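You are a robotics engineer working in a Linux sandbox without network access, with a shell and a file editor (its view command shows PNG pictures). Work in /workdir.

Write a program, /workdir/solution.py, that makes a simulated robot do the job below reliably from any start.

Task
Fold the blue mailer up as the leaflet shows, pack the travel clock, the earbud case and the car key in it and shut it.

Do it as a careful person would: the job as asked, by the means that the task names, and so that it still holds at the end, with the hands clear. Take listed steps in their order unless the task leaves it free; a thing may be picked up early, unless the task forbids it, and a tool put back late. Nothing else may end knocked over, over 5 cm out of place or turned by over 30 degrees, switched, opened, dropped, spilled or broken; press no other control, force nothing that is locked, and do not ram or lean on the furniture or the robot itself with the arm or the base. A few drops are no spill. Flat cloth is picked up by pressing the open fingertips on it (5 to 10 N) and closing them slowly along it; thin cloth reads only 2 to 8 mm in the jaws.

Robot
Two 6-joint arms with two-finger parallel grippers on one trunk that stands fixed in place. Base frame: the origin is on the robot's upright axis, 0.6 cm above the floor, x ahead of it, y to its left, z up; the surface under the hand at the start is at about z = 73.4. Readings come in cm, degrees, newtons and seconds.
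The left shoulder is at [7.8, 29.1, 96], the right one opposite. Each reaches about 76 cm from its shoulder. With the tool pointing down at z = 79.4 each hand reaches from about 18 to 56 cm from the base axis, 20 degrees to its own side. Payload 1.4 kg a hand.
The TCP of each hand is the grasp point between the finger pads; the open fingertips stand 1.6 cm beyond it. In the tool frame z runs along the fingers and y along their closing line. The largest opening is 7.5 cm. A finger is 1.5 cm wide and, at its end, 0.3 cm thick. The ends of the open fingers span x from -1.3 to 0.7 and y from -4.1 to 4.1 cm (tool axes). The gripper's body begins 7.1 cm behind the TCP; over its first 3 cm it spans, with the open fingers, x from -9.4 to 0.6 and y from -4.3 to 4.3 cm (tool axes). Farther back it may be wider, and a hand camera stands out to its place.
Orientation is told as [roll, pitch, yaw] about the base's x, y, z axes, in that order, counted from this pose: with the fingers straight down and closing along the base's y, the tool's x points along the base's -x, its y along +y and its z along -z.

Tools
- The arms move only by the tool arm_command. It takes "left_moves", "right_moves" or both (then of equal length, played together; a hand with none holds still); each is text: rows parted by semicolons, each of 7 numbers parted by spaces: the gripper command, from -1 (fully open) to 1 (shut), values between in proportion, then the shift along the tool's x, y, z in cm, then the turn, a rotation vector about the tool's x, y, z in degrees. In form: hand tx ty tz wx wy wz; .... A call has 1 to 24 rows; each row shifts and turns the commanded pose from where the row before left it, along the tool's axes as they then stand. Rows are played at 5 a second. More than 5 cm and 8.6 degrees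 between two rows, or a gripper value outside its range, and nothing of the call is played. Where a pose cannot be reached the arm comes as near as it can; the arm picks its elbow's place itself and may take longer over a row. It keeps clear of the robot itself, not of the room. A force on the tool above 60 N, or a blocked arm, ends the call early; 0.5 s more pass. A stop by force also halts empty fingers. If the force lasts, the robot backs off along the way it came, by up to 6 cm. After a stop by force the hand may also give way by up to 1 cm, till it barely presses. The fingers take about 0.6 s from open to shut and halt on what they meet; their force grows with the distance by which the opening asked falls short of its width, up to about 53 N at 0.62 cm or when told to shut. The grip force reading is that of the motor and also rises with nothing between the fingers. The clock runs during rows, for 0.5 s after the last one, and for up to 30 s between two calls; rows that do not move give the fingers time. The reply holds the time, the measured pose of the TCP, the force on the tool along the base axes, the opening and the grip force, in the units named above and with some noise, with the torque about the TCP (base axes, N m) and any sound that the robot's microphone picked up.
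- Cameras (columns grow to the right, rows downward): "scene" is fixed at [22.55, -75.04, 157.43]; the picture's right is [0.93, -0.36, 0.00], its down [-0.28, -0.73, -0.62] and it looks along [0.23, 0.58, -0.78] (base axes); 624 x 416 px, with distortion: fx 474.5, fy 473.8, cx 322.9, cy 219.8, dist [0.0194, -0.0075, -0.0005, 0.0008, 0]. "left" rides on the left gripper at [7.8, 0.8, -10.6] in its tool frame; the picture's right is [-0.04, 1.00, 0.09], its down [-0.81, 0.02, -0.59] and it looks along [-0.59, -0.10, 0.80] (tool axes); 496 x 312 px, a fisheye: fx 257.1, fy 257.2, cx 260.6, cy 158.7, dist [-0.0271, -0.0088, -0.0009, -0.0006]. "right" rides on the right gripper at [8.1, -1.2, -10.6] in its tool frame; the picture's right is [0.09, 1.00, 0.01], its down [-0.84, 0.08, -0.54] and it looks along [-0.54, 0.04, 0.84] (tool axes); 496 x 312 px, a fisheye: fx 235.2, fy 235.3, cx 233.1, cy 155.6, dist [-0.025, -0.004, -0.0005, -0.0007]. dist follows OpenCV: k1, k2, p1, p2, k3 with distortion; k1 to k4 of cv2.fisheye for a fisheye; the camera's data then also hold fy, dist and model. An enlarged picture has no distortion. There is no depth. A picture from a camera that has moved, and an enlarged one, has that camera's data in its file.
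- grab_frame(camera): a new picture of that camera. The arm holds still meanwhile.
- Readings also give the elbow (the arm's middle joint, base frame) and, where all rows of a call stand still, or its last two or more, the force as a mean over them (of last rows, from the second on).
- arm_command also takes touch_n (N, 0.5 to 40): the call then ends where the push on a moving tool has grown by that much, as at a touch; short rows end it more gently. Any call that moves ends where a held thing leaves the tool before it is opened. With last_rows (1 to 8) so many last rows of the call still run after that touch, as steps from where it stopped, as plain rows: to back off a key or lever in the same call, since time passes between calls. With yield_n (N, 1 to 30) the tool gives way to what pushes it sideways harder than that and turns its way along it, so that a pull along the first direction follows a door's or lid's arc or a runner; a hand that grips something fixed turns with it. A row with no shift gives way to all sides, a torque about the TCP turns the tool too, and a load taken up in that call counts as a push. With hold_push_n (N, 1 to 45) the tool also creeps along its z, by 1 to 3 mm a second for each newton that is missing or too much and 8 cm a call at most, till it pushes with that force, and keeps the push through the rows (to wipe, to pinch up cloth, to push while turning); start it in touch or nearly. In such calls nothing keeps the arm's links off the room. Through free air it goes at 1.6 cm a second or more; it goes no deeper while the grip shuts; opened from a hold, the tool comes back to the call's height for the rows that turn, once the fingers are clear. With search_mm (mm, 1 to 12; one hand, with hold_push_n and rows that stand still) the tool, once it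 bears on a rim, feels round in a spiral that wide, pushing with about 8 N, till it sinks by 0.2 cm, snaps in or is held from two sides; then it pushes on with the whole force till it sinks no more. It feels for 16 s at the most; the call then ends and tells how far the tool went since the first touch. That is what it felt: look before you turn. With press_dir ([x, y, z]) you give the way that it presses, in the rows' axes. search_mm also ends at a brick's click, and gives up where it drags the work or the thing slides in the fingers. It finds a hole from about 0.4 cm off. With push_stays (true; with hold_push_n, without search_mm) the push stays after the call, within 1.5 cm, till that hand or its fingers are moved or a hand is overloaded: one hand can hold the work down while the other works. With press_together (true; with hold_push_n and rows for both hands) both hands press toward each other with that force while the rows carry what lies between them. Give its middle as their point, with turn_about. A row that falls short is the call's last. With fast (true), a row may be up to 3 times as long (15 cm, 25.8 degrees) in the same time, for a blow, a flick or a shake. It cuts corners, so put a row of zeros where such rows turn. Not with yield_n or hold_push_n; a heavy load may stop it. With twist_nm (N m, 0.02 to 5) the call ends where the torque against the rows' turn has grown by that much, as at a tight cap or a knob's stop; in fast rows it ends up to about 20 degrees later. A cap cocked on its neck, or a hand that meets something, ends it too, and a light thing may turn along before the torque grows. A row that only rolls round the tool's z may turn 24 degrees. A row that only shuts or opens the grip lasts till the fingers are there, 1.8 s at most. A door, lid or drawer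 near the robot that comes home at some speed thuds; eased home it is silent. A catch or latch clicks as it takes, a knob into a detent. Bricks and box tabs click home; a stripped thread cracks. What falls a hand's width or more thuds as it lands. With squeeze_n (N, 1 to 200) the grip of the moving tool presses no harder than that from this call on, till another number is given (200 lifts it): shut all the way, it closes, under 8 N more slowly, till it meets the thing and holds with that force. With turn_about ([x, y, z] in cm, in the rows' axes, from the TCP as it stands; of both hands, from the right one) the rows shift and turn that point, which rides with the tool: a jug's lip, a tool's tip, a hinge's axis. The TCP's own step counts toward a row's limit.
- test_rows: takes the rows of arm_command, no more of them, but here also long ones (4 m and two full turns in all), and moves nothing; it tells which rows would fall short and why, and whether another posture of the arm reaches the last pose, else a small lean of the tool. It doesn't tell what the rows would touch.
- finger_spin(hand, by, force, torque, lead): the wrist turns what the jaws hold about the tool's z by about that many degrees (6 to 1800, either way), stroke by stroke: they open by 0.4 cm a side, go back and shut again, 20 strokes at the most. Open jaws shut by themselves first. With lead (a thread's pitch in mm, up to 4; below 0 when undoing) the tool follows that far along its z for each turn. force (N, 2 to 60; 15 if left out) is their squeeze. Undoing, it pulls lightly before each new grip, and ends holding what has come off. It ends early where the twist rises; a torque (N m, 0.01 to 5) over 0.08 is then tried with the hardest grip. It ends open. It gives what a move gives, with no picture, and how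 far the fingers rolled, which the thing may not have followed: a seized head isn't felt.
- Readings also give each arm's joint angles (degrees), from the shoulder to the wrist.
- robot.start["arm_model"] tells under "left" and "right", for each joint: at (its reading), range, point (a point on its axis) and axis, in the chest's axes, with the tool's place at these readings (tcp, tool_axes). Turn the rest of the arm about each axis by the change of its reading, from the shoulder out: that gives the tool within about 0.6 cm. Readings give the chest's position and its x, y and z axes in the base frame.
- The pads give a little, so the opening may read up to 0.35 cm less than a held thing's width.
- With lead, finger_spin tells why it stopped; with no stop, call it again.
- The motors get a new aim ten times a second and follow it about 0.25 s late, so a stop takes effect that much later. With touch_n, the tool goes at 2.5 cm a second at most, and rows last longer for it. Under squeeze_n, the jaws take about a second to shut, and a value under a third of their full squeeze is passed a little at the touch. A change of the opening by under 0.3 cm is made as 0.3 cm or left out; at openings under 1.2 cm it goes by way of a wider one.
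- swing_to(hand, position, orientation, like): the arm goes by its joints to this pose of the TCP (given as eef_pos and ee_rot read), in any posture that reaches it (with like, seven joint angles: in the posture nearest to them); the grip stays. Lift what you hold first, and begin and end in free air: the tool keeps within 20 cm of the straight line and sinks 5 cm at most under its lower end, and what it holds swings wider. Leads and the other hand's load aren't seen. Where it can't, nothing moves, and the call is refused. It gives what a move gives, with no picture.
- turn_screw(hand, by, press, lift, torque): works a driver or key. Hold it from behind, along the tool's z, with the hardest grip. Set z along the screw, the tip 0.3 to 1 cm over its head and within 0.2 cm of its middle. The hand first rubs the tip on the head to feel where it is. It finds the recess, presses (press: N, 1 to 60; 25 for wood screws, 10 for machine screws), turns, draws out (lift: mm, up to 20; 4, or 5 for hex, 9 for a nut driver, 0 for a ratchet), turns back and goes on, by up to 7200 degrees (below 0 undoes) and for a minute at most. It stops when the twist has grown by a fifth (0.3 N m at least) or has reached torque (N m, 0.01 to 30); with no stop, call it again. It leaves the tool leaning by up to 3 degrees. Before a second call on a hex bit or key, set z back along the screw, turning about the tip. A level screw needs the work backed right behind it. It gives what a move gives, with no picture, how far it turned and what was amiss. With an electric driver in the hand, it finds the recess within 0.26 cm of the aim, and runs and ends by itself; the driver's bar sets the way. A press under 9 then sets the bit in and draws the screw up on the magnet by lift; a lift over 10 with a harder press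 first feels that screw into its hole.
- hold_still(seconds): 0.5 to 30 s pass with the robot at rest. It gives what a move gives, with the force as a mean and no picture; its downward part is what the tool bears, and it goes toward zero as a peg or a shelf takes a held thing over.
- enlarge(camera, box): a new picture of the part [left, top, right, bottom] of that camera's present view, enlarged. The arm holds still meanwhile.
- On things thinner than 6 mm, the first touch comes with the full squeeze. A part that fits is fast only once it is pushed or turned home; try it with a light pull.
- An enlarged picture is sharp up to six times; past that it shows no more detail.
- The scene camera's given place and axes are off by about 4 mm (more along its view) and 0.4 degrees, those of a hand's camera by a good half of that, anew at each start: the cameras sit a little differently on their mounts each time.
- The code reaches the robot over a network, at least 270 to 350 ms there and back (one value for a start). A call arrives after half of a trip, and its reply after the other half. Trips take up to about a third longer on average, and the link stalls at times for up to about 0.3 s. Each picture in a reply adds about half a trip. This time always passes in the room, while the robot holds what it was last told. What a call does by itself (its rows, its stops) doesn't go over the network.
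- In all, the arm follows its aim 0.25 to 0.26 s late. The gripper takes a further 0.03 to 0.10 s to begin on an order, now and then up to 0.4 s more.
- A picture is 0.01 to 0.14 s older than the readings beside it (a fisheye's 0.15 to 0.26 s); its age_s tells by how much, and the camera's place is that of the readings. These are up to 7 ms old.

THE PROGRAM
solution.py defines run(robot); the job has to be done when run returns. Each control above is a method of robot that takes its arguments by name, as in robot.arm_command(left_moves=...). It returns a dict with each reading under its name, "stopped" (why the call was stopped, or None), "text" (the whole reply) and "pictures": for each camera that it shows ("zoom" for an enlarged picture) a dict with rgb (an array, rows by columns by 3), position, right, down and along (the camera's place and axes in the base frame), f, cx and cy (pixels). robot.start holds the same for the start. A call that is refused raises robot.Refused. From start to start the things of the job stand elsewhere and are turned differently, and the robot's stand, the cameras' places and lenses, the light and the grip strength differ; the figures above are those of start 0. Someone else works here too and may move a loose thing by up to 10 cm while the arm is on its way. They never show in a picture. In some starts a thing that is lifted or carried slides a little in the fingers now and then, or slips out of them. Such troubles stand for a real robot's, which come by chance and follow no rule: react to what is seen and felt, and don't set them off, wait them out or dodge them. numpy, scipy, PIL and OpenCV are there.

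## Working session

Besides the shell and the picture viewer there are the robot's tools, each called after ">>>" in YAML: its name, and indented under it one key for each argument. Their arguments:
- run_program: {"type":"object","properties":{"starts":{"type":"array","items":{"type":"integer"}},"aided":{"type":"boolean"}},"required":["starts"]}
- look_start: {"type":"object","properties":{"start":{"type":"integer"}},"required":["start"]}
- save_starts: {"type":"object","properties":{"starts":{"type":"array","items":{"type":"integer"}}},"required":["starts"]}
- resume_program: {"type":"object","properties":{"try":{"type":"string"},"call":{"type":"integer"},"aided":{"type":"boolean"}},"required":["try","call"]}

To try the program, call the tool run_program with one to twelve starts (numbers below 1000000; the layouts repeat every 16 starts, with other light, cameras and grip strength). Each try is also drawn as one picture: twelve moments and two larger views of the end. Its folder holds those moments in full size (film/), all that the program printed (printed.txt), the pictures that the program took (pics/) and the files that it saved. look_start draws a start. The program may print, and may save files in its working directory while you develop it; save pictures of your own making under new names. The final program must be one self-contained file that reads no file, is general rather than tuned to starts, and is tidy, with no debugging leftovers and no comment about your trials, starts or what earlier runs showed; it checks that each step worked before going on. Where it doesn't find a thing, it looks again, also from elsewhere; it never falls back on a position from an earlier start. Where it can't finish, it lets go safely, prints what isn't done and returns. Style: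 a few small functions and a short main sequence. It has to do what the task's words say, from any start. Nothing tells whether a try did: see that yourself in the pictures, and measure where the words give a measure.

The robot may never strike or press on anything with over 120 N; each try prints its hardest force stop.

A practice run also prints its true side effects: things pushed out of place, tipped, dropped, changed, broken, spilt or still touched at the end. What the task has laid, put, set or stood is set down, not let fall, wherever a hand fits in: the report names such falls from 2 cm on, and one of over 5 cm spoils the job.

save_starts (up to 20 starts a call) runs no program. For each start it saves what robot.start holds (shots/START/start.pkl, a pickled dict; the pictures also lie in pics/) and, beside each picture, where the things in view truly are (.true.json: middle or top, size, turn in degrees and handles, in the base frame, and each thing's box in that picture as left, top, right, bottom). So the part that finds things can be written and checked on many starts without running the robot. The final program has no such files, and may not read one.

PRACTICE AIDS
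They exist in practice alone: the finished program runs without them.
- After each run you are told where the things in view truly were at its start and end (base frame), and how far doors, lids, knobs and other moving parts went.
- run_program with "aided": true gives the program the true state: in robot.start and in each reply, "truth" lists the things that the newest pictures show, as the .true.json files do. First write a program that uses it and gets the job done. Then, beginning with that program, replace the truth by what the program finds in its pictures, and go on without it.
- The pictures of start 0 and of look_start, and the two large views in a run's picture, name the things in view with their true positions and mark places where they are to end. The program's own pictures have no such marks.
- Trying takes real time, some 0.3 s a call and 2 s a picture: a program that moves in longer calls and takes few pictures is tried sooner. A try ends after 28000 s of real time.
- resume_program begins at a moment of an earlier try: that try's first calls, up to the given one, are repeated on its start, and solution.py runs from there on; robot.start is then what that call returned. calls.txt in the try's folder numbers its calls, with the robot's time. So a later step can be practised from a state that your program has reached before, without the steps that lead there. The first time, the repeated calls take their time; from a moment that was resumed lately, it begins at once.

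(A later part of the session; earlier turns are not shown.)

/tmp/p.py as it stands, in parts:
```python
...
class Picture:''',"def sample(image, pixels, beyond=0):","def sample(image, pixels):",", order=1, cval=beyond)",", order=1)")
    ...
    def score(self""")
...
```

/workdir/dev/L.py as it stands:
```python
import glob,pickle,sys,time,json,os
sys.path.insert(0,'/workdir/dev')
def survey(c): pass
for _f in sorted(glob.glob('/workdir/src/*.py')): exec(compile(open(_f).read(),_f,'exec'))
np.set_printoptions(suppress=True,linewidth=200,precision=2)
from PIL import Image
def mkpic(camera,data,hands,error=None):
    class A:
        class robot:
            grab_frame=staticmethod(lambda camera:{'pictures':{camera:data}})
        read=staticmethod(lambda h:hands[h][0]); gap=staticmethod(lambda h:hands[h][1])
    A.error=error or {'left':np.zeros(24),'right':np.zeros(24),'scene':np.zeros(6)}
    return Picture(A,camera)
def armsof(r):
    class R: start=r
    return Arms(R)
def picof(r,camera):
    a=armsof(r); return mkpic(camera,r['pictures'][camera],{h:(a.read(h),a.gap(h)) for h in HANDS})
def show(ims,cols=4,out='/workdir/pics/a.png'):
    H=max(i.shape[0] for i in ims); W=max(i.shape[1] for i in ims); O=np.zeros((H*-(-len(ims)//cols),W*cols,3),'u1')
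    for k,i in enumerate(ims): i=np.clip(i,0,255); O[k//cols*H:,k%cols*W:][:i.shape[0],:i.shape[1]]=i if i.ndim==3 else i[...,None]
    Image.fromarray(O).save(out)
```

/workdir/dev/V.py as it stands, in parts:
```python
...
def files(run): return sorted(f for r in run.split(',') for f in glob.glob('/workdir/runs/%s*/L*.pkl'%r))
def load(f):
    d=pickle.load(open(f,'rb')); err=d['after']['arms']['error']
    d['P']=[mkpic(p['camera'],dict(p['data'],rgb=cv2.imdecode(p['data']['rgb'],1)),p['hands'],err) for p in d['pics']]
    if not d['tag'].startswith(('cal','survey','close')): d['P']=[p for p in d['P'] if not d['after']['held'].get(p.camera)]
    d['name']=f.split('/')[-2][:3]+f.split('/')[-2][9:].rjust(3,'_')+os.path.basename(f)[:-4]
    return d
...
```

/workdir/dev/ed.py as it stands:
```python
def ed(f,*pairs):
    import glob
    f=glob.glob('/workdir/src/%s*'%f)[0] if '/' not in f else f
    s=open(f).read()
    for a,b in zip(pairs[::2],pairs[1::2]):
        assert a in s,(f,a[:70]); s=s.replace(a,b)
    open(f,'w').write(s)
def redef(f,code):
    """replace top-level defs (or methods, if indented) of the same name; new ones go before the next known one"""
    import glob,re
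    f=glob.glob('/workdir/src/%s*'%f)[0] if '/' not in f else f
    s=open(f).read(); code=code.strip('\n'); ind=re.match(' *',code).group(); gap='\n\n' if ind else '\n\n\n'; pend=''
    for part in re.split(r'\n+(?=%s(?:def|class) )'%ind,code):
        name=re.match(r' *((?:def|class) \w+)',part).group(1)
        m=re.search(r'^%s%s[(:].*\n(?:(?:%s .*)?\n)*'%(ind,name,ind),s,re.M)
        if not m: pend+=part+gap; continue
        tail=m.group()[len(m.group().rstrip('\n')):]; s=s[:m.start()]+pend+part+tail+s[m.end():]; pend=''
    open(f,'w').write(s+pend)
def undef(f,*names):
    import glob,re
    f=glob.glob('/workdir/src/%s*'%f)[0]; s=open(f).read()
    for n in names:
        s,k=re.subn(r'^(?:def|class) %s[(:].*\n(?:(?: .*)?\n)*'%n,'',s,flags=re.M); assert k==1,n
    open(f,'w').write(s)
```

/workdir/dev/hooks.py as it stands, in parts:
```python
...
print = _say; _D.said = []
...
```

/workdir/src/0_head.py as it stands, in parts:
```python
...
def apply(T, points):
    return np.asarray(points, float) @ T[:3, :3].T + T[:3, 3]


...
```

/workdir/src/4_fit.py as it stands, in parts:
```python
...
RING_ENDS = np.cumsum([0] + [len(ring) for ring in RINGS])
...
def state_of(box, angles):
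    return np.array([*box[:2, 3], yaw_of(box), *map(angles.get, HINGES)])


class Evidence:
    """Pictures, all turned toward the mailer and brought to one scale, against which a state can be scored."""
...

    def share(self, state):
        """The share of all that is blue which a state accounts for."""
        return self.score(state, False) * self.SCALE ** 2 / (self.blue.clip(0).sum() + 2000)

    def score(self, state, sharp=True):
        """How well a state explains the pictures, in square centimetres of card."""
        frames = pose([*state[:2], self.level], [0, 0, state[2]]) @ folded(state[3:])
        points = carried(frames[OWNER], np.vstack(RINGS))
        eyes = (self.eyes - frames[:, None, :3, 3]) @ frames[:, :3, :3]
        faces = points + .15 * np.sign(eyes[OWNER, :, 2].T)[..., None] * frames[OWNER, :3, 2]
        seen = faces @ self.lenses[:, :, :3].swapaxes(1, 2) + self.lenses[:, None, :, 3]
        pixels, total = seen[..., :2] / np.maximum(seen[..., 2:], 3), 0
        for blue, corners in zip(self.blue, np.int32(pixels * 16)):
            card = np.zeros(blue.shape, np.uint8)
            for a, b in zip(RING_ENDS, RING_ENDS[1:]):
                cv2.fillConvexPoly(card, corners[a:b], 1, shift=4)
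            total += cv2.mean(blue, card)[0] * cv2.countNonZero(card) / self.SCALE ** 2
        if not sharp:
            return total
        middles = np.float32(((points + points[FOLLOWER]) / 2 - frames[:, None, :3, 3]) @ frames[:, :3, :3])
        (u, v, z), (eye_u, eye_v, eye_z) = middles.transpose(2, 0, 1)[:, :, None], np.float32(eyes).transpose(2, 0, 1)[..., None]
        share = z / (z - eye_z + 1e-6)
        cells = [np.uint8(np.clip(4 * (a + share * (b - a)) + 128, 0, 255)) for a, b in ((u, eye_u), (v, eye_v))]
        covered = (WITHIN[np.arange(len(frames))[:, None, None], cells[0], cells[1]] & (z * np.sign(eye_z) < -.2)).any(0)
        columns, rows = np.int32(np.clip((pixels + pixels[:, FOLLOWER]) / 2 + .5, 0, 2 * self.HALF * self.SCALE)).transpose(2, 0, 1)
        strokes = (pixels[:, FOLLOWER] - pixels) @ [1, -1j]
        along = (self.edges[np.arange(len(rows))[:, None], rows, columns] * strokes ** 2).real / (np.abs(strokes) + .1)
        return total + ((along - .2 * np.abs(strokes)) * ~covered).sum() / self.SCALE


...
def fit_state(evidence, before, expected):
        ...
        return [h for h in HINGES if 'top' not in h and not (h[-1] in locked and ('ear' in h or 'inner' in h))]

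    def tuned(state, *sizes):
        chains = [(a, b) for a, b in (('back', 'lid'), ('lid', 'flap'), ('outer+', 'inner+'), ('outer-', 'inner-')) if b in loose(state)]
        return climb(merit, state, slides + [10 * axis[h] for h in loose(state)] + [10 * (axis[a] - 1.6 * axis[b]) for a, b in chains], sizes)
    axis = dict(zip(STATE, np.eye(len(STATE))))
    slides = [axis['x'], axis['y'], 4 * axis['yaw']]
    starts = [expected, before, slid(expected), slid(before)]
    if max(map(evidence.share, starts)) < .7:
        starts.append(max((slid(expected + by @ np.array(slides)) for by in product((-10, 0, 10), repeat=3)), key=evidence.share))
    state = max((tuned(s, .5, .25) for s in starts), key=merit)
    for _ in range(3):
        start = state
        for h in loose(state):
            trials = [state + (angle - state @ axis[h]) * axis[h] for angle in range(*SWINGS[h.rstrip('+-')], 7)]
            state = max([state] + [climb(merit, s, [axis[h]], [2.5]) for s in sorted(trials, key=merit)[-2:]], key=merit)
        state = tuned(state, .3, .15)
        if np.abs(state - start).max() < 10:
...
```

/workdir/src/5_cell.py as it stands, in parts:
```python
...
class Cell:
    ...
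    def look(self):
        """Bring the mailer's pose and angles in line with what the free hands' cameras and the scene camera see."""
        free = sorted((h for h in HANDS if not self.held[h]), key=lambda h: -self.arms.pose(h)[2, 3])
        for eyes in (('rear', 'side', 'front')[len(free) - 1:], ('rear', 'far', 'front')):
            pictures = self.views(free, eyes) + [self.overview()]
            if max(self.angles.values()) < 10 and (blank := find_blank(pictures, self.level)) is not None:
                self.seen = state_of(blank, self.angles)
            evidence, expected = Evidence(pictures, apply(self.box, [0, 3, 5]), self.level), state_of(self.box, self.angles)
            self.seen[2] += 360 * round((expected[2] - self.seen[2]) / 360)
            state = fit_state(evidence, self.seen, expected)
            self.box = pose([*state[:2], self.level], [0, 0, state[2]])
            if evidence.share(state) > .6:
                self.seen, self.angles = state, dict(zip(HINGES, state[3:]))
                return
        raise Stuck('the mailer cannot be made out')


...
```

```bash
cd /workdir/dev; tail -5 ../runs/096_start36/log.txt; tail -5 ../runs/096_start38/log.txt; cat > t2.py <<'E'
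from V import *
ims=[]
for r in ('096_start36','096_start38'):
    f=files(r)[-1]; d=load(f); print(d['name'],d['n'],len(d['P']))
    ims+=[cv2.resize(np.clip(p.data['rgb']*1.0,0,255).astype('u1'),(400,252),interpolation=cv2.INTER_AREA) for p in d['P'][:5]]
    t=d['truth']; lev=d['after']['level']
    ev=Evidence(d['P'][:5],apply(t['box'],[0,3,5]),lev); s=state_of(t['box'],dict(d['after']['angles'],**t['angles'])); print(ev.share(s), ev.score(s,False)*25, ev.blue.clip(0).sum((1,2)))
    ims+=[cv2.resize(np.dstack([np.uint8(127+127*b)]*3),(400,252)) for b in ev.blue]
show(ims,5)
E
OMP_NUM_THREADS=1 python3 t2.py
```

```text
make room by side wall   #736 (40.5 -0.2 -90)  case[-4.6  0.3  1.2] y89 t0  key[4.4 0.8 1. ] y89 t0 lock[0.1 0.6 1. ] y89 t0
fold lids wing   #754 (40.5 -0.1 -90) 
To fold the lid's wing: the mailer cannot be made out
fold lids wing   #768 (40.5 0.0 -90)  ERR [ 0.   0.3 -0.4]
Stopped: the mailer cannot be made out. Not done: shut the lid.
fold lids wing   #686 (40.7 0.2 -89) flap=-7
fold lids wing   #704 (40.7 0.4 -90)  ERR lid=5(-3)
fold lids wing   #719 (40.7 0.4 -90) w+=92
crease lids flap   #740 (40.8 0.5 -88) 
Stopped: the mailer cannot be made out. Not done: shut the lid.
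096_36L059_fold_lids_wing 768 8
0.52319485 20739.224520466465 [6136.57 7071.56 9963.68 8307.61 6160.17]
096_38L052_crease_lids_flap 740 8
0.5598744 23637.27295671508 [9008.16 8309.3  9956.5  4095.5  8849.42]
```

View /workdir/pics/a.png

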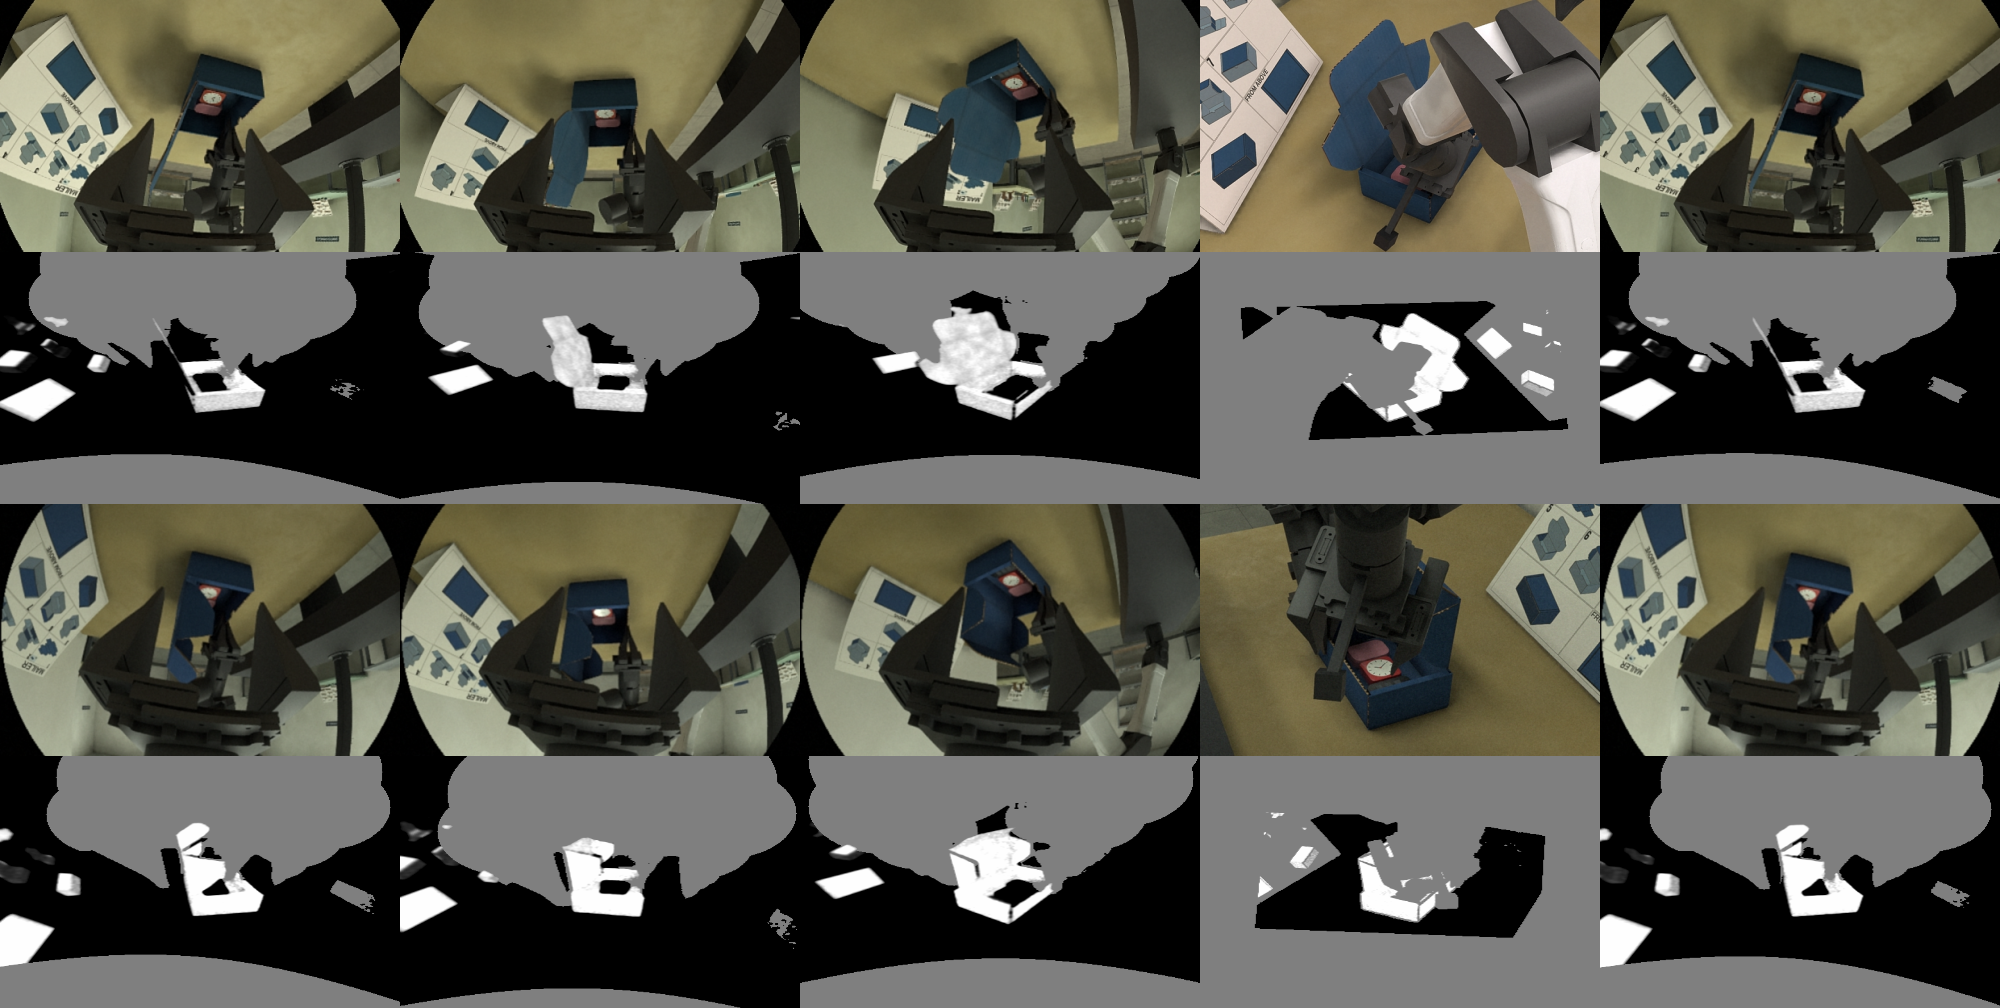

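```bash
cd /workdir/dev; cat L.py | head -30; python3 - <<'E'
from ed import *
ed('4_fit','''    def share(self, state):
        """The share of all that is blue which a state accounts for."""
        return self.score(state, False) * self.SCALE ** 2 / (self.blue.clip(0).sum() + 2000)

    def score(self, state, sharp=True):
        """How well a state explains the pictures, in square centimetres of card."""
        frames''','''    def drawn(self, state):
        """A state's panel frames, outline points, eyes as each panel sees them, and for each picture its outline and silhouette."""
        frames''','''        pixels, total = seen[..., :2] / np.maximum(seen[..., 2:], 3), 0
        for blue, corners in zip(self.blue, np.int32(pixels * 16)):
            card = np.zeros(blue.shape, np.uint8)
            for a, b in zip(RING_ENDS, RING_ENDS[1:]):
                cv2.fillConvexPoly(card, corners[a:b], 1, shift=4)
            total += cv2.mean(blue, card)[0] * cv2.countNonZero(card) / self.SCALE ** 2
''','''        pixels, cards = seen[..., :2] / np.maximum(seen[..., 2:], 3), np.zeros(self.blue.shape, np.uint8)
        for card, corners in zip(cards, np.int32(pixels * 16)):
            for a, b in zip(RING_ENDS, RING_ENDS[1:]):
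                cv2.fillConvexPoly(card, corners[a:b], 1, shift=4)
        return frames, points, eyes, pixels, cards

    def share(self, state):
        """The share of the blue in and round its silhouettes that a state accounts for."""
        near = np.array([cv2.dilate(card, np.ones((10 * self.SCALE,) * 2)) for card in self.drawn(state)[-1]])
        return self.score(state, False) * self.SCALE ** 2 / ((self.blue.clip(0) * near).sum() + 1000)

    def score(self, state, sharp=True):
        """How well a state explains the pictures, in square centimetres of card."""
        frames, points, eyes, pixels, cards = self.drawn(state)
        total = sum(cv2.mean(blue, card)[0] * cv2.countNonZero(card) for blue, card in zip(self.blue, cards)) / self.SCALE ** 2
''',"key=evidence.share))","key=evidence.score))")
E
cat > t2.py <<'E'
from V import *
from multiprocessing import Pool
def one(f):
    d=load(f); t=d['truth']
    if d['tag'].startswith(('cal','survey','close')) or not t: return None
    lev=d['after']['level']; P=d['P']; k=[i for i,p in enumerate(P) if p.camera=='scene']
    P=P[k[-2]+1:] if len(k)>1 else P
    ev=Evidence(P,apply(t['box'],[0,3,5]),lev); s=state_of(d['after']['box'],d['after']['angles'])
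    o=[]
    for by in ((0,0,0),(3,0,0),(0,3,0),(6,0,0),(0,6,0),(0,0,30)):
        s2=s.copy(); s2[:3]+=by; o.append(ev.share(s2))
    return d['name'],d['tag'].rstrip('~')[:12],o
R=[r for r in Pool(2).map(one,files(sys.argv[1])) if r]
import collections
G=collections.defaultdict(list)
for n,t,o in R: G[t].append(o)
for t,o in G.items(): o=np.array(o); print(t.ljust(13),len(o),'true min %.2f med %.2f'%(o[:,0].min(),np.median(o[:,0])),'wrong med',np.median(o[:,1:],0).round(2),'max',o[:,1:].max(0).round(2))
print([(n,round(o[0],2)) for n,t,o in sorted(R,key=lambda r:r[2][0])[:8]])
E
time OMP_NUM_THREADS=1 python3 t2.py 096
```

```text
import glob,pickle,sys,time,json,os
sys.path.insert(0,'/workdir/dev')
def survey(c): pass
for _f in sorted(glob.glob('/workdir/src/*.py')): exec(compile(open(_f).read(),_f,'exec'))
np.set_printoptions(suppress=True,linewidth=200,precision=2)
from PIL import Image
def mkpic(camera,data,hands,error=None):
    class A:
        class robot:
            grab_frame=staticmethod(lambda camera:{'pictures':{camera:data}})
        read=staticmethod(lambda h:hands[h][0]); gap=staticmethod(lambda h:hands[h][1])
    A.error=error or {'left':np.zeros(24),'right':np.zeros(24),'scene':np.zeros(6)}
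    return Picture(A,camera)
def armsof(r):
    class R: start=r
    return Arms(R)
def picof(r,camera):
    a=armsof(r); return mkpic(camera,r['pictures'][camera],{h:(a.read(h),a.gap(h)) for h in HANDS})
def show(ims,cols=4,out='/workdir/pics/a.png'):
    H=max(i.shape[0] for i in ims); W=max(i.shape[1] for i in ims); O=np.zeros((H*-(-len(ims)//cols),W*cols,3),'u1')
    for k,i in enumerate(ims): i=np.clip(i,0,255); O[k//cols*H:,k%cols*W:][:i.shape[0],:i.shape[1]]=i if i.ndim==3 else i[...,None]
    Image.fromarray(O).save(out)
slide blank   49 true min 0.92 med 0.96 wrong med [0.77 0.74 0.57 0.51 0.47] max [0.79 0.79 0.6  0.61 0.56]
lift front w  12 true min 0.94 med 0.96 wrong med [0.78 0.75 0.58 0.53 0.45] max [0.8  0.77 0.6  0.57 0.48]
lift lids fl  12 true min 0.94 med 0.96 wrong med [0.78 0.71 0.58 0.48 0.45] max [0.79 0.76 0.59 0.56 0.48]
raise back w  24 true min 0.80 med 0.93 wrong med [0.76 0.65 0.57 0.3  0.34] max [0.81 0.75 0.62 0.55 0.5 ]
crease back   12 true min 0.90 med 0.94 wrong med [0.78 0.69 0.61 0.43 0.44] max [0.8  0.73 0.63 0.47 0.48]
raise front   12 true min 0.85 med 0.93 wrong med [0.68 0.69 0.43 0.41 0.3 ] max [0.71 0.74 0.47 0.49 0.43]
turn mailer   12 true min 0.92 med 0.96 wrong med [0.63 0.76 0.33 0.56 0.35] max [0.65 0.78 0.37 0.6  0.42]
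fold back ea  60 true min 0.90 med 0.95 wrong med [0.59 0.75 0.24 0.55 0.24] max [0.66 0.8  0.39 0.65 0.4 ]
fold front e  24 true min 0.90 med 0.95 wrong med [0.58 0.75 0.23 0.55 0.22] max [0.63 0.79 0.32 0.65 0.3 ]
lift side fl  48 true min 0.90 med 0.94 wrong med [0.59 0.73 0.23 0.52 0.27] max [0.65 0.78 0.37 0.64 0.45]
raise side w  24 true min 0.84 med 0.90 wrong med [0.59 0.66 0.28 0.4  0.43] max [0.66 0.71 0.41 0.55 0.52]
lock side wa  36 true min 0.86 med 0.92 wrong med [0.6  0.68 0.25 0.39 0.44] max [0.66 0.76 0.36 0.58 0.61]
pack earbud   26 true min 0.82 med 0.91 wrong med [0.65 0.69 0.41 0.41 0.58] max [0.7  0.73 0.46 0.47 0.62]
pack car key  16 true min 0.78 med 0.86 wrong med [0.58 0.63 0.33 0.32 0.51] max [0.65 0.66 0.45 0.38 0.56]
pack travel   12 true min 0.75 med 0.83 wrong med [0.56 0.58 0.34 0.27 0.5 ] max [0.59 0.62 0.41 0.33 0.53]
make room by  24 true min 0.74 med 0.83 wrong med [0.54 0.58 0.31 0.25 0.47] max [0.59 0.62 0.39 0.32 0.52]
fold lids wi  57 true min 0.71 med 0.83 wrong med [0.47 0.59 0.15 0.27 0.4 ] max [0.55 0.67 0.32 0.45 0.55]
crease lids   12 true min 0.68 med 0.82 wrong med [0.38 0.61 0.02 0.4  0.44] max [0.46 0.66 0.14 0.45 0.5 ]
shut lid      20 true min 0.72 med 0.83 wrong med [0.47 0.61 0.12 0.31 0.49] max [0.55 0.7  0.24 0.43 0.58]
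move car key  7 true min 0.94 med 0.95 wrong med [0.73 0.75 0.5  0.51 0.49] max [0.78 0.77 0.57 0.61 0.56]
move travel   13 true min 0.91 med 0.95 wrong med [0.71 0.74 0.5  0.5  0.44] max [0.78 0.78 0.57 0.61 0.57]
move earbud   7 true min 0.91 med 0.95 wrong med [0.73 0.74 0.52 0.51 0.45] max [0.77 0.78 0.57 0.61 0.57]
[('096_38L052_crease_lids_flap', np.float32(0.68)), ('096_41L049_fold_lids_wing', np.float32(0.71)), ('096_41L051_crease_lids_flap', np.float32(0.71)), ('096_41L052_shut_lid', np.float32(0.72)), ('096_41L050_fold_lids_wing', np.float32(0.73)), ('096_36L057_make_room_by_side_wall', np.float32(0.74)), ('096_36L056_make_room_by_side_wall~', np.float32(0.75)), ('096_36L055_pack_travel_clock~', np.float32(0.75))]
real	1m11.563s
user	2m15.155s
sys	0m4.517s
```

```bash
cd /workdir/dev; python3 - <<'E'
from ed import *
ed('5_cell',"for eyes in (('rear', 'side', 'front')[len(free) - 1:], ('rear', 'far', 'front')):","for eyes, enough in ((('rear', 'side', 'front')[len(free) - 1:], .65), (('rear', 'far', 'front'), .5)):","evidence.share(state) > .6:","evidence.share(state) > enough:")
ed('4_fit',"starts)) < .7:","starts)) < .75:")
E
cat ../src/8_pack.py ../src/6_survey.py
```

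```text
# ---------------------------------------------------------------- the three things

PACKING_LEAN = 27  # keeps the gripper's body off the upright lid
SLOTS = {'earbud case': -3.6, 'car key': 3.9, 'travel clock': .4}  # u at which each is set down


def grasps(c, thing, lean):
    """(ease, hand, key) for the ways to take a thing across its width, the easiest first."""
    heads = thing.yaw + np.arange(0, 360, 90 if thing.name == 'travel clock' else 180)
    options = [(hand, key([*thing.place, c.level + .6], lean * cs(head), head, 7.5)) for hand, head in product(HANDS, heads)]
    return sorted(((c.ease(hand, k, shifted(k, 0, 0, 8), drawn_back(k, 7)), hand, k) for hand, k in options), key=lambda option: -option[0])


def rake(c, thing):
    """Draw a thing toward the nearer shoulder with the fingertips."""
    hand = HANDS[int(thing.place[1] < 0)]
    way = unit([6, 30 * SIDE[hand]] - thing.place)
    keys = [key([*(thing.place + far * way), c.level + z], lean * way, np.degrees(np.arctan2(way[1], way[0])), 2)
            for far, z, lean in ((-6, 5, 50), (-6, .7, 50), (0, .7, 35), (7, .7, 20), (5, 7, 20))]
    c.travel(hand, keys[0])
    c.go(hand, *keys[1:], step=1.5)
    c.things[thing.name] = thing._replace(place=thing.place + 9 * way)


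def pick_up(c, name, choose, height):
    """Lift a thing with the hand and key that choose gives for it. It is looked at anew on the way down."""
    thing = c.things[name]
    hand, k = choose(thing)
    if c.arms.pose(HANDS[hand == 'left'])[2, 3] < c.level + 16:
        c.stand_by(HANDS[hand == 'left'])
    c.travel(hand, drawn_back(k, 7))
    if not look_closely(c, name, hand, 2):
        survey(c, [name])
        if np.linalg.norm(c.things[name].place - thing.place) > 2:
            raise Stuck('the %s has moved' % name)
        c.travel(hand, drawn_back(k, 7))
    k = on(pose([*c.things[name].place, 0], [0, 0, turn_between(thing, c.things[name])]) @ pose([*-thing.place, 0]), k)
    c.go(hand, drawn_back(k, 4))
    if c.go(hand, k, step=1, touch_n=8):
        raise Stuck('a finger met something beside the %s' % name)
    look_closely(c, name, hand, 1.3)
    c.go(hand, opened(k, 0), wait=6, squeeze_n=22)
    c.go(hand, shifted(opened(k, 0), 0, 0, height), step=2)
    check_load(c, hand, name)
    return hand


def check_load(c, hand, name):
    c.check_grip(hand, name, SIZES[name][0] - 1.1, SIZES[name][0] + 1)


def set_down(c, hand, k, height, slack):
    name = c.held[hand]
    c.travel(hand, shifted(k, 0, 0, height))
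    check_load(c, hand, name)
    c.go(hand, k, step=1, touch_n=10)
    if c.arms.pose(hand)[2, 3] > k.pose[2, 3] + 1.2:
        c.go(hand, k._replace(push=(0, 0, -6)), step=.5, wait=2)
    check_load(c, hand, name)
    loose = opened(k, min(7.5, c.arms.gap(hand) + slack))
    c.go(hand, loose, wait=3, squeeze_n=200)
    c.held[hand] = None
    c.things[name] = c.things[name]._replace(place=apply(k.pose, TIP)[:2], yaw=yaw_of(k.pose))
    c.go(hand, shifted(loose, 0, 0, height), step=2)


def fairway(c):
    """Points of the table over which the blank and the hands may sweep."""
    stations = [c.box, c.station(*SIDEWAYS)]
    boxes = [changed(c.box, s * change(*stations)) for s in np.linspace(0, 1, 12)]
    turning = [changed(c.station(*a), s * change(c.station(*a), c.station(*b)))
               for a, b in ((SIDEWAYS, HALF_TURNED), (HALF_TURNED, FACING)) for s in np.linspace(0, 1, 6)]
    blank = np.vstack(list(FILL.values()))[::3]
    return cKDTree(np.vstack([apply(M, blank) for M in boxes] + [apply(M, blank[blank[:, 1] < 12]) for M in turning])[:, :2])


def put_aside(c, name):
    """Move a thing to a free place from which it is easily packed."""
    swept, others, goal = fairway(c), np.array([t.place for t in c.things.values() if t.name != name]), {}
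    places = np.array(list(product(range(26, 52 + int(c.ahead), 3), range(-54, 55, 3))), float)
    free = np.min([swept.query(places)[0] - 9, on_table(c, places @ [1, 1j]) - 6, cKDTree(others).query(places)[0] - 10], 0)

    def choose(thing):
        options = [(min(2, ease) - lean / 50, hand, k, lean) for lean in (0, 15, -15, 30) for ease, hand, k in grasps(c, thing, lean) if ease > 0]
        options = [(min(merit, elbow_room(c, name, k)), hand, k, lean) for merit, hand, k, lean in options]
        best = []
        for i in np.argsort(np.linalg.norm(places - thing.place, axis=1) - 8 * np.minimum(free, 3))[:25]:
            for merit, hand, k, lean in sorted(options, key=lambda option: -option[0])[:6]:
                head = np.degrees(np.arctan2(30 * SIDE[hand] - places[i, 1], 6 - places[i, 0]))
                down, up = [key([*places[i], c.level + .6], tilt * cs(head), head) for tilt in (lean, PACKING_LEAN)]
                ease = c.ease(hand, down, up, shifted(down, 0, 0, 8), shifted(up, 0, 0, 8))
                best.append((min(merit, ease) + min(free[i], 3) / 2 - np.linalg.norm(places[i] - thing.place) / 60, hand, k, down))
        if not best:
            rake(c, thing)
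            raise Stuck('the %s lay too far out to take' % name)
        _, hand, k, goal['key'] = max(best, key=lambda option: option[0])
        return hand, k
    set_down(c, pick_up(c, name, choose, 4), goal['key'], 4, 2)


def elbow_room(c, name, k):
    """How far the open fingers stay from the other things."""
    fingers = apply(k.pose, [TIP + [0, y, 0] for y in (-4.2, 4.2)])[:, :2]
    return min(np.linalg.norm(fingers - t.place, axis=1).min() - 4 for t in c.things.values() if t.name != name)


def handy(c, name):
    """The best grasp for packing a thing: (merit, hand, key)."""
    return max(((min(ease, 2 * elbow_room(c, name, k) + 1), hand, k) for ease, hand, k in grasps(c, c.things[name], PACKING_LEAN)),
               key=lambda option: option[0])


def in_box(c, name):
    return apply(inv(c.box), [*c.things[name].place, c.level])[:2]


def packed(c, name):
    return (np.abs(in_box(c, name)) < [8, 5]).all()


def pack(c, name):
    """Lay a thing in the mailer. For the last one the jaws first spread the other two apart."""
    release_front(c)
    merit, hand, _ = handy(c, name)
    if merit < 0:
        return put_aside(c, name)
    if name == 'travel clock':
        def at(z, gap):
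            return on(c.box, key([SLOTS[name], 0, z], (0, -PACKING_LEAN), -90, gap))
        c.travel(hand, at(10, 0))
        c.go(hand, at(.9, 0), step=1, touch_n=8)
        wide = min(6.5, c.things[name].width + .4)
        c.go(hand, *[at(.9, gap) for gap in (*np.linspace(0, wide, 12), wide, wide, 4.5)], at(10, 4.5))
    hand = pick_up(c, name, lambda thing: handy(c, name)[1:], 9)
    set_down(c, hand, on(c.box, key([SLOTS[name], 0, .95], (0, -PACKING_LEAN))), 10.5, .6)


def make_room(c):
    """Wedge the things off the side wall with the fingertips, as the lid's wing comes down there."""
    def at(u, z, gap=0):
        return key([u, .2, z], (-18, -24), -90, gap, -1)
    release_front(c)
    role = max('lr', key=lambda role: c.ease(role, at(7, 9), at(8.7, 1.1)))
    c.travel(role, at(7, 9))
    c.go(role, at(8.1, 5), at(8.7, 3), at(8.7, 1.1), *[at(8.6, 1.1, 1.3)] * 5, at(8.1, 3, 1.3), at(7, 9, 1.3), step=.7)
    c.count['room', c.mirrored] += 1


# ---------------------------------------------------------------- the lid

UPRIGHT = 88  # the back wall's angle between the locked side walls


def fold_wing(c):
    """Sweep the wing round against the lid and squeeze it there, so that it springs back to a right angle."""
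    def upright(lid):
        return fold('lid', {'back': UPRIGHT, 'lid': lid}) @ inv(fold('back', {'back': 90}))

    def at(angle, lid=0, off=0, away=0):
        point = spot('wing+', [90, 0, angle], 12.7, 18 + angle / 70, -.25 - off) + [away, 0, 0]
        return on(upright(lid), key(point, (60, 0), 180, max(0, np.interp(angle, [100, 160], [7.6, 6.3]) - point[1]), -1))

    def squeeze(gap, away=0):
        return on(upright(0), key([5.8 + .84 * away, 5.75 + .3 * gap, 14.5 + .54 * away], (57, 0), 180, gap))
    hold_front(c, 10)
    start, lid = max(0, c.angle('wing+') - 10), c.angle('back') + c.angle('lid') - UPRIGHT
    c.travel('r', at(start, lid, 2.5, 5))
    c.go('r', at(start, lid, 2.5), wait=1)
    c.go('r', *[at(a, np.interp(a, [90, 140], [3, 0])) for a in np.linspace(start, 155, 15)])
    c.go('r', squeeze(0), wait=4, squeeze_n=200)
    c.go('r', *[squeeze(3)] * 3, squeeze(3, 7))
    c.expect({'wing+': 93, 'lid': -2})


def crease_flap(c):
    def at(flap, lid=0, gap=0, away=0):
        T = fold('flap', {'back': UPRIGHT, 'lid': lid, 'flap': flap}) @ inv(fold('back', {'back': 90}))
        return on(T, key([5.3 + away, 5.9, 20.6], (60, 0), 180, gap))
    hold_front(c, 10)
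    flap, lid = c.angle('flap'), c.angle('lid')
    c.travel('r', at(flap, lid, 4, 6))
    c.go('r', at(flap, lid, 4), at(flap, lid), wait=3, squeeze_n=200)
    c.check_grip('r', 'flap')
    c.go('r', *[at(flap + (112 - flap) * s, lid - (30 + lid) * s * s) for s in np.linspace(0, 1, 12)], wait=1)
    c.go('r', *[at(112 - 55 * s, 21 * s * s - 30) for s in np.linspace(0, 1, 6)], *[at(57, -9, 3)] * 3, at(57, -9, 3, 7))
    c.held[c.hand('r')] = None
    c.expect({'flap': 52, 'lid': -9})


def shut(c):
    """While the left hand backs the box, one finger of the right tucks the flap in and the other lowers the lid."""
    def backing(off=0, away=0):
        return key([.3 - away, 6.7 + off, 2.8 + .3 * away], (-58, 5))

    def astride(lid, flap, off=0):
        point = spot('flap', [90, lid, flap], 0, 28.1, -.35 - off)
        point[2] = max(point[2], 7.2)
        span = spot('lid', [90, lid], 0, 20.1, -.2) - point
        roll = min(np.interp(lid, [0, 60], [-10, 8]), -np.degrees(np.arctan2(span[2], span[1])))
        k = key(point, (np.interp(lid, [0, 50], [45, 25]), 0), 0, min(7.4, np.linalg.norm(span)), 1)
        return on(about(point, [-roll, 0, 0]), k)
    release_front(c)
    c.count['shut'] += 1
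    lid, flap, tucked, home = c.angle('lid'), c.angle('flap'), 106 + 4 * c.count['shut'], astride(91, 50)
    c.travel('l', backing(2.5, 8))
    c.go('l', backing(2), backing(), wait=1)
    if lid < 70:
        c.travel('r', astride(lid, flap, 2.5))
        c.go('r', *[astride(*angles) for angles in np.linspace((lid, flap), (42, flap + 10), 8)])
        c.follow('r', *[astride(42, tucked + (flap + 10 - tucked) * s * s) for s in np.linspace(1, 0, 7)])
        c.follow('l', backing(), backing())
        c.follow('r', *[astride(a, np.interp(a, [62, 70, 78, 91], [tucked, 106, 75, 50])) for a in (*range(46, 80, 4), 85)])
    else:
        c.travel('r', shifted(home, 0, 0, 7))
    c.go('r', home, home._replace(push=(0, 0, -5)), step=1, wait=1)
    c.arms.relax()
    c.go('r', home, shifted(home, 0, 0, 1), shifted(home, 0, 0, 6))
    c.go('l', backing(2.5), backing(2.5, 8))
    c.expect({'lid': 90, 'flap': 90})




# ---------------------------------------------------------------- the table and the things on it

Thing = namedtuple('Thing', 'name place yaw width')  # yaw: the way that its length lies
SIZES = {'earbud case': (4.4, 6.2), 'car key': (3.6, 6.6), 'travel clock': (5.2, 5.2)}
SURVEY_EYES = [EYES['top']] + [((x, y, 29), (x + 14, y, 0)) for y, x in product((12, 29, 46), (36, 27, 18))]


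def turn_between(a, b):
    period = 90 if a.name == 'travel clock' else 180
    return (b.yaw - a.yaw + period / 2) % period - period / 2


def tidied(mask, closing, opening):
    for operation, size in ((cv2.MORPH_CLOSE, closing), (cv2.MORPH_OPEN, opening)):
        mask = cv2.morphologyEx(np.uint8(mask), operation, cv2.getStructuringElement(cv2.MORPH_ELLIPSE, (size, size)))
    return mask


def things_in(picture, level, middle, half, scale=8):
    """The things that a picture shows near a place: a red clock with a white dial, a black key and a pink case."""
    rgb, eye, found = laid_on(picture, pose([*middle, level + 1.1]), half, scale), picture.pose[:3, 3] - [0, 0, level], []
    (light, hue), redness = against_table(rgb), (rgb[..., 0] + 8) / (rgb[..., 1] + 8)
    redder, cooler = hue[..., 0] - hue[..., 1] - light / 3, hue[..., 2] - hue[..., 0]
    grey = (cooler > .12) & (redness < 1.22) & (blueness(rgb) < .13)
    masks = [('travel clock', tidied(mask, 7, 7)) for mask in ((redder > .33) | grey & (light > 0), (redder > .25) | (light > .3))]
    masks += [('car key', tidied(mask, 7, 15)) for mask in (grey & (light < -.22), grey & (light < -.1), (redder < .3) & (light < -.5))]
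    masks += [('earbud case', tidied((hue[..., 1] < -pink) & (light > least) & (redness > 1.1), 3, 13))
              for least, pink in (*product((-.3, -.6), (.06, .04, .09)), (.12, .015))]
    unseen = cv2.dilate(np.uint8(rgb.max(2) == 0), np.ones((9, 9))) > 0
    for name, mask in masks:
        for outline in cv2.findContours(mask, cv2.RETR_EXTERNAL, cv2.CHAIN_APPROX_NONE)[0]:
            centre, sides, yaw = cv2.minAreaRect(np.float32(outline[:, 0, ::-1] / scale + middle - half))
            off, slant = np.sort(sides) - SIZES[name], (centre - eye[:2]) / eye[2]
            fits = off.min() > -1.1 and off.max() < 1.2 + np.linalg.norm(slant) < 2.7 and cv2.contourArea(outline) > .75 * np.prod(sides) * scale ** 2
            if fits and picture.shows([*centre, level]) and all(np.linalg.norm(t.place - centre) > 2.5 for t in found):
                within = cv2.drawContours(0 * mask, [outline], 0, 1, -1) > 0
                dial = np.quantile(redness[within], .85) > 1.45 * np.quantile(redness[within], .3)
                if not unseen[within].any() and blueness(rgb[within]).mean() < .13 and dial == (name == 'travel clock'):
                    rise = .5 * (name == 'earbud case')  # only its top is light enough to count
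                    found.append(Thing(name, centre - rise * slant, yaw + 90 * (sides[1] > sides[0]), min(sides)))
    return found


def table_in(pictures, level):
    """The corners of the table's top."""
    middle, half = np.array([45, 0]), np.array([35, 70])
    maps = [laid_on(p, pose([*middle, level - .15]), half, 1) for p in pictures]
    mask = tidied(sum(map(like_table, maps)) >= 2, 1, 5)
    parts = [part for part in cv2.findContours(mask, cv2.RETR_EXTERNAL, cv2.CHAIN_APPROX_SIMPLE)[0] if cv2.contourArea(part) > 400]
    if not parts:
        raise Stuck('the table cannot be made out')
    return cv2.convexHull(np.float32(np.vstack(parts)[:, 0, ::-1] + middle - half))[:, 0]


def on_table(c, places):
    """How far places, given as complex numbers, lie within the table's edges."""
    return -outside(c.table, np.stack([np.real(places), np.imag(places)], -1))


def agreed(c, pictures, names):
    """Note those of the named things that at least two pictures show at one place; return the names of the others."""
    found = [t for p in pictures for t in things_in(p, c.level, (42, 0), (30, 66)) if on_table(c, t.place @ [1, 1j]) > 0]
    missing = []
    for name in names:
        groups = [[b for b in found if b.name == name and np.linalg.norm(a.place - b.place) < 1.5] for a in found if a.name == name]
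        group = max(groups, key=len, default=[])
        if len(group) < 2:
            missing.append(name)
        else:
            c.things[name] = min(group, key=lambda a: sum(abs(turn_between(a, b)) / 20 + np.linalg.norm(a.place - b.place) for b in group))
    return missing


def survey(c, names=tuple(SIZES)):
    """Look over the whole table for the named things, from other places again if one is not found."""
    pictures = []
    for spread in (0, 5, 8):
        for hand, (eye, target) in product(HANDS, SURVEY_EYES):
            by = c.random.normal(0, spread, 3) * [1, 1, .3]
            k = c.gaze(hand, eye + by, target + by * [2, 2, 0])
            if c.ease(hand, k) > -4:
                c.travel(hand, k)
                pictures.append(Picture(c.arms, hand))
        pictures.append(Picture(c.arms, 'scene'))
        if c.table is None:
            c.table = table_in(pictures, c.level)
            c.ahead = np.clip(10 - on_table(c, 40), 0, 6)
        if not (names := agreed(c, pictures, names)):
            return
    raise Stuck('the %s cannot be found' % names[0])


def look_closely(c, name, hand, leeway):
    """Find a thing anew in the picture of a hand that is near it. Returns whether it is there to be seen."""
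    place = c.things[name].place
    found = [t for t in things_in(Picture(c.arms, hand), c.level, place, (16, 16)) if t.name == name]
    c.things[name] = min(found, key=lambda t: np.linalg.norm(t.place - place), default=c.things[name])
    if np.linalg.norm(c.things[name].place - place) > leeway:
        raise Stuck('the %s has moved' % name)
    return bool(found)
```

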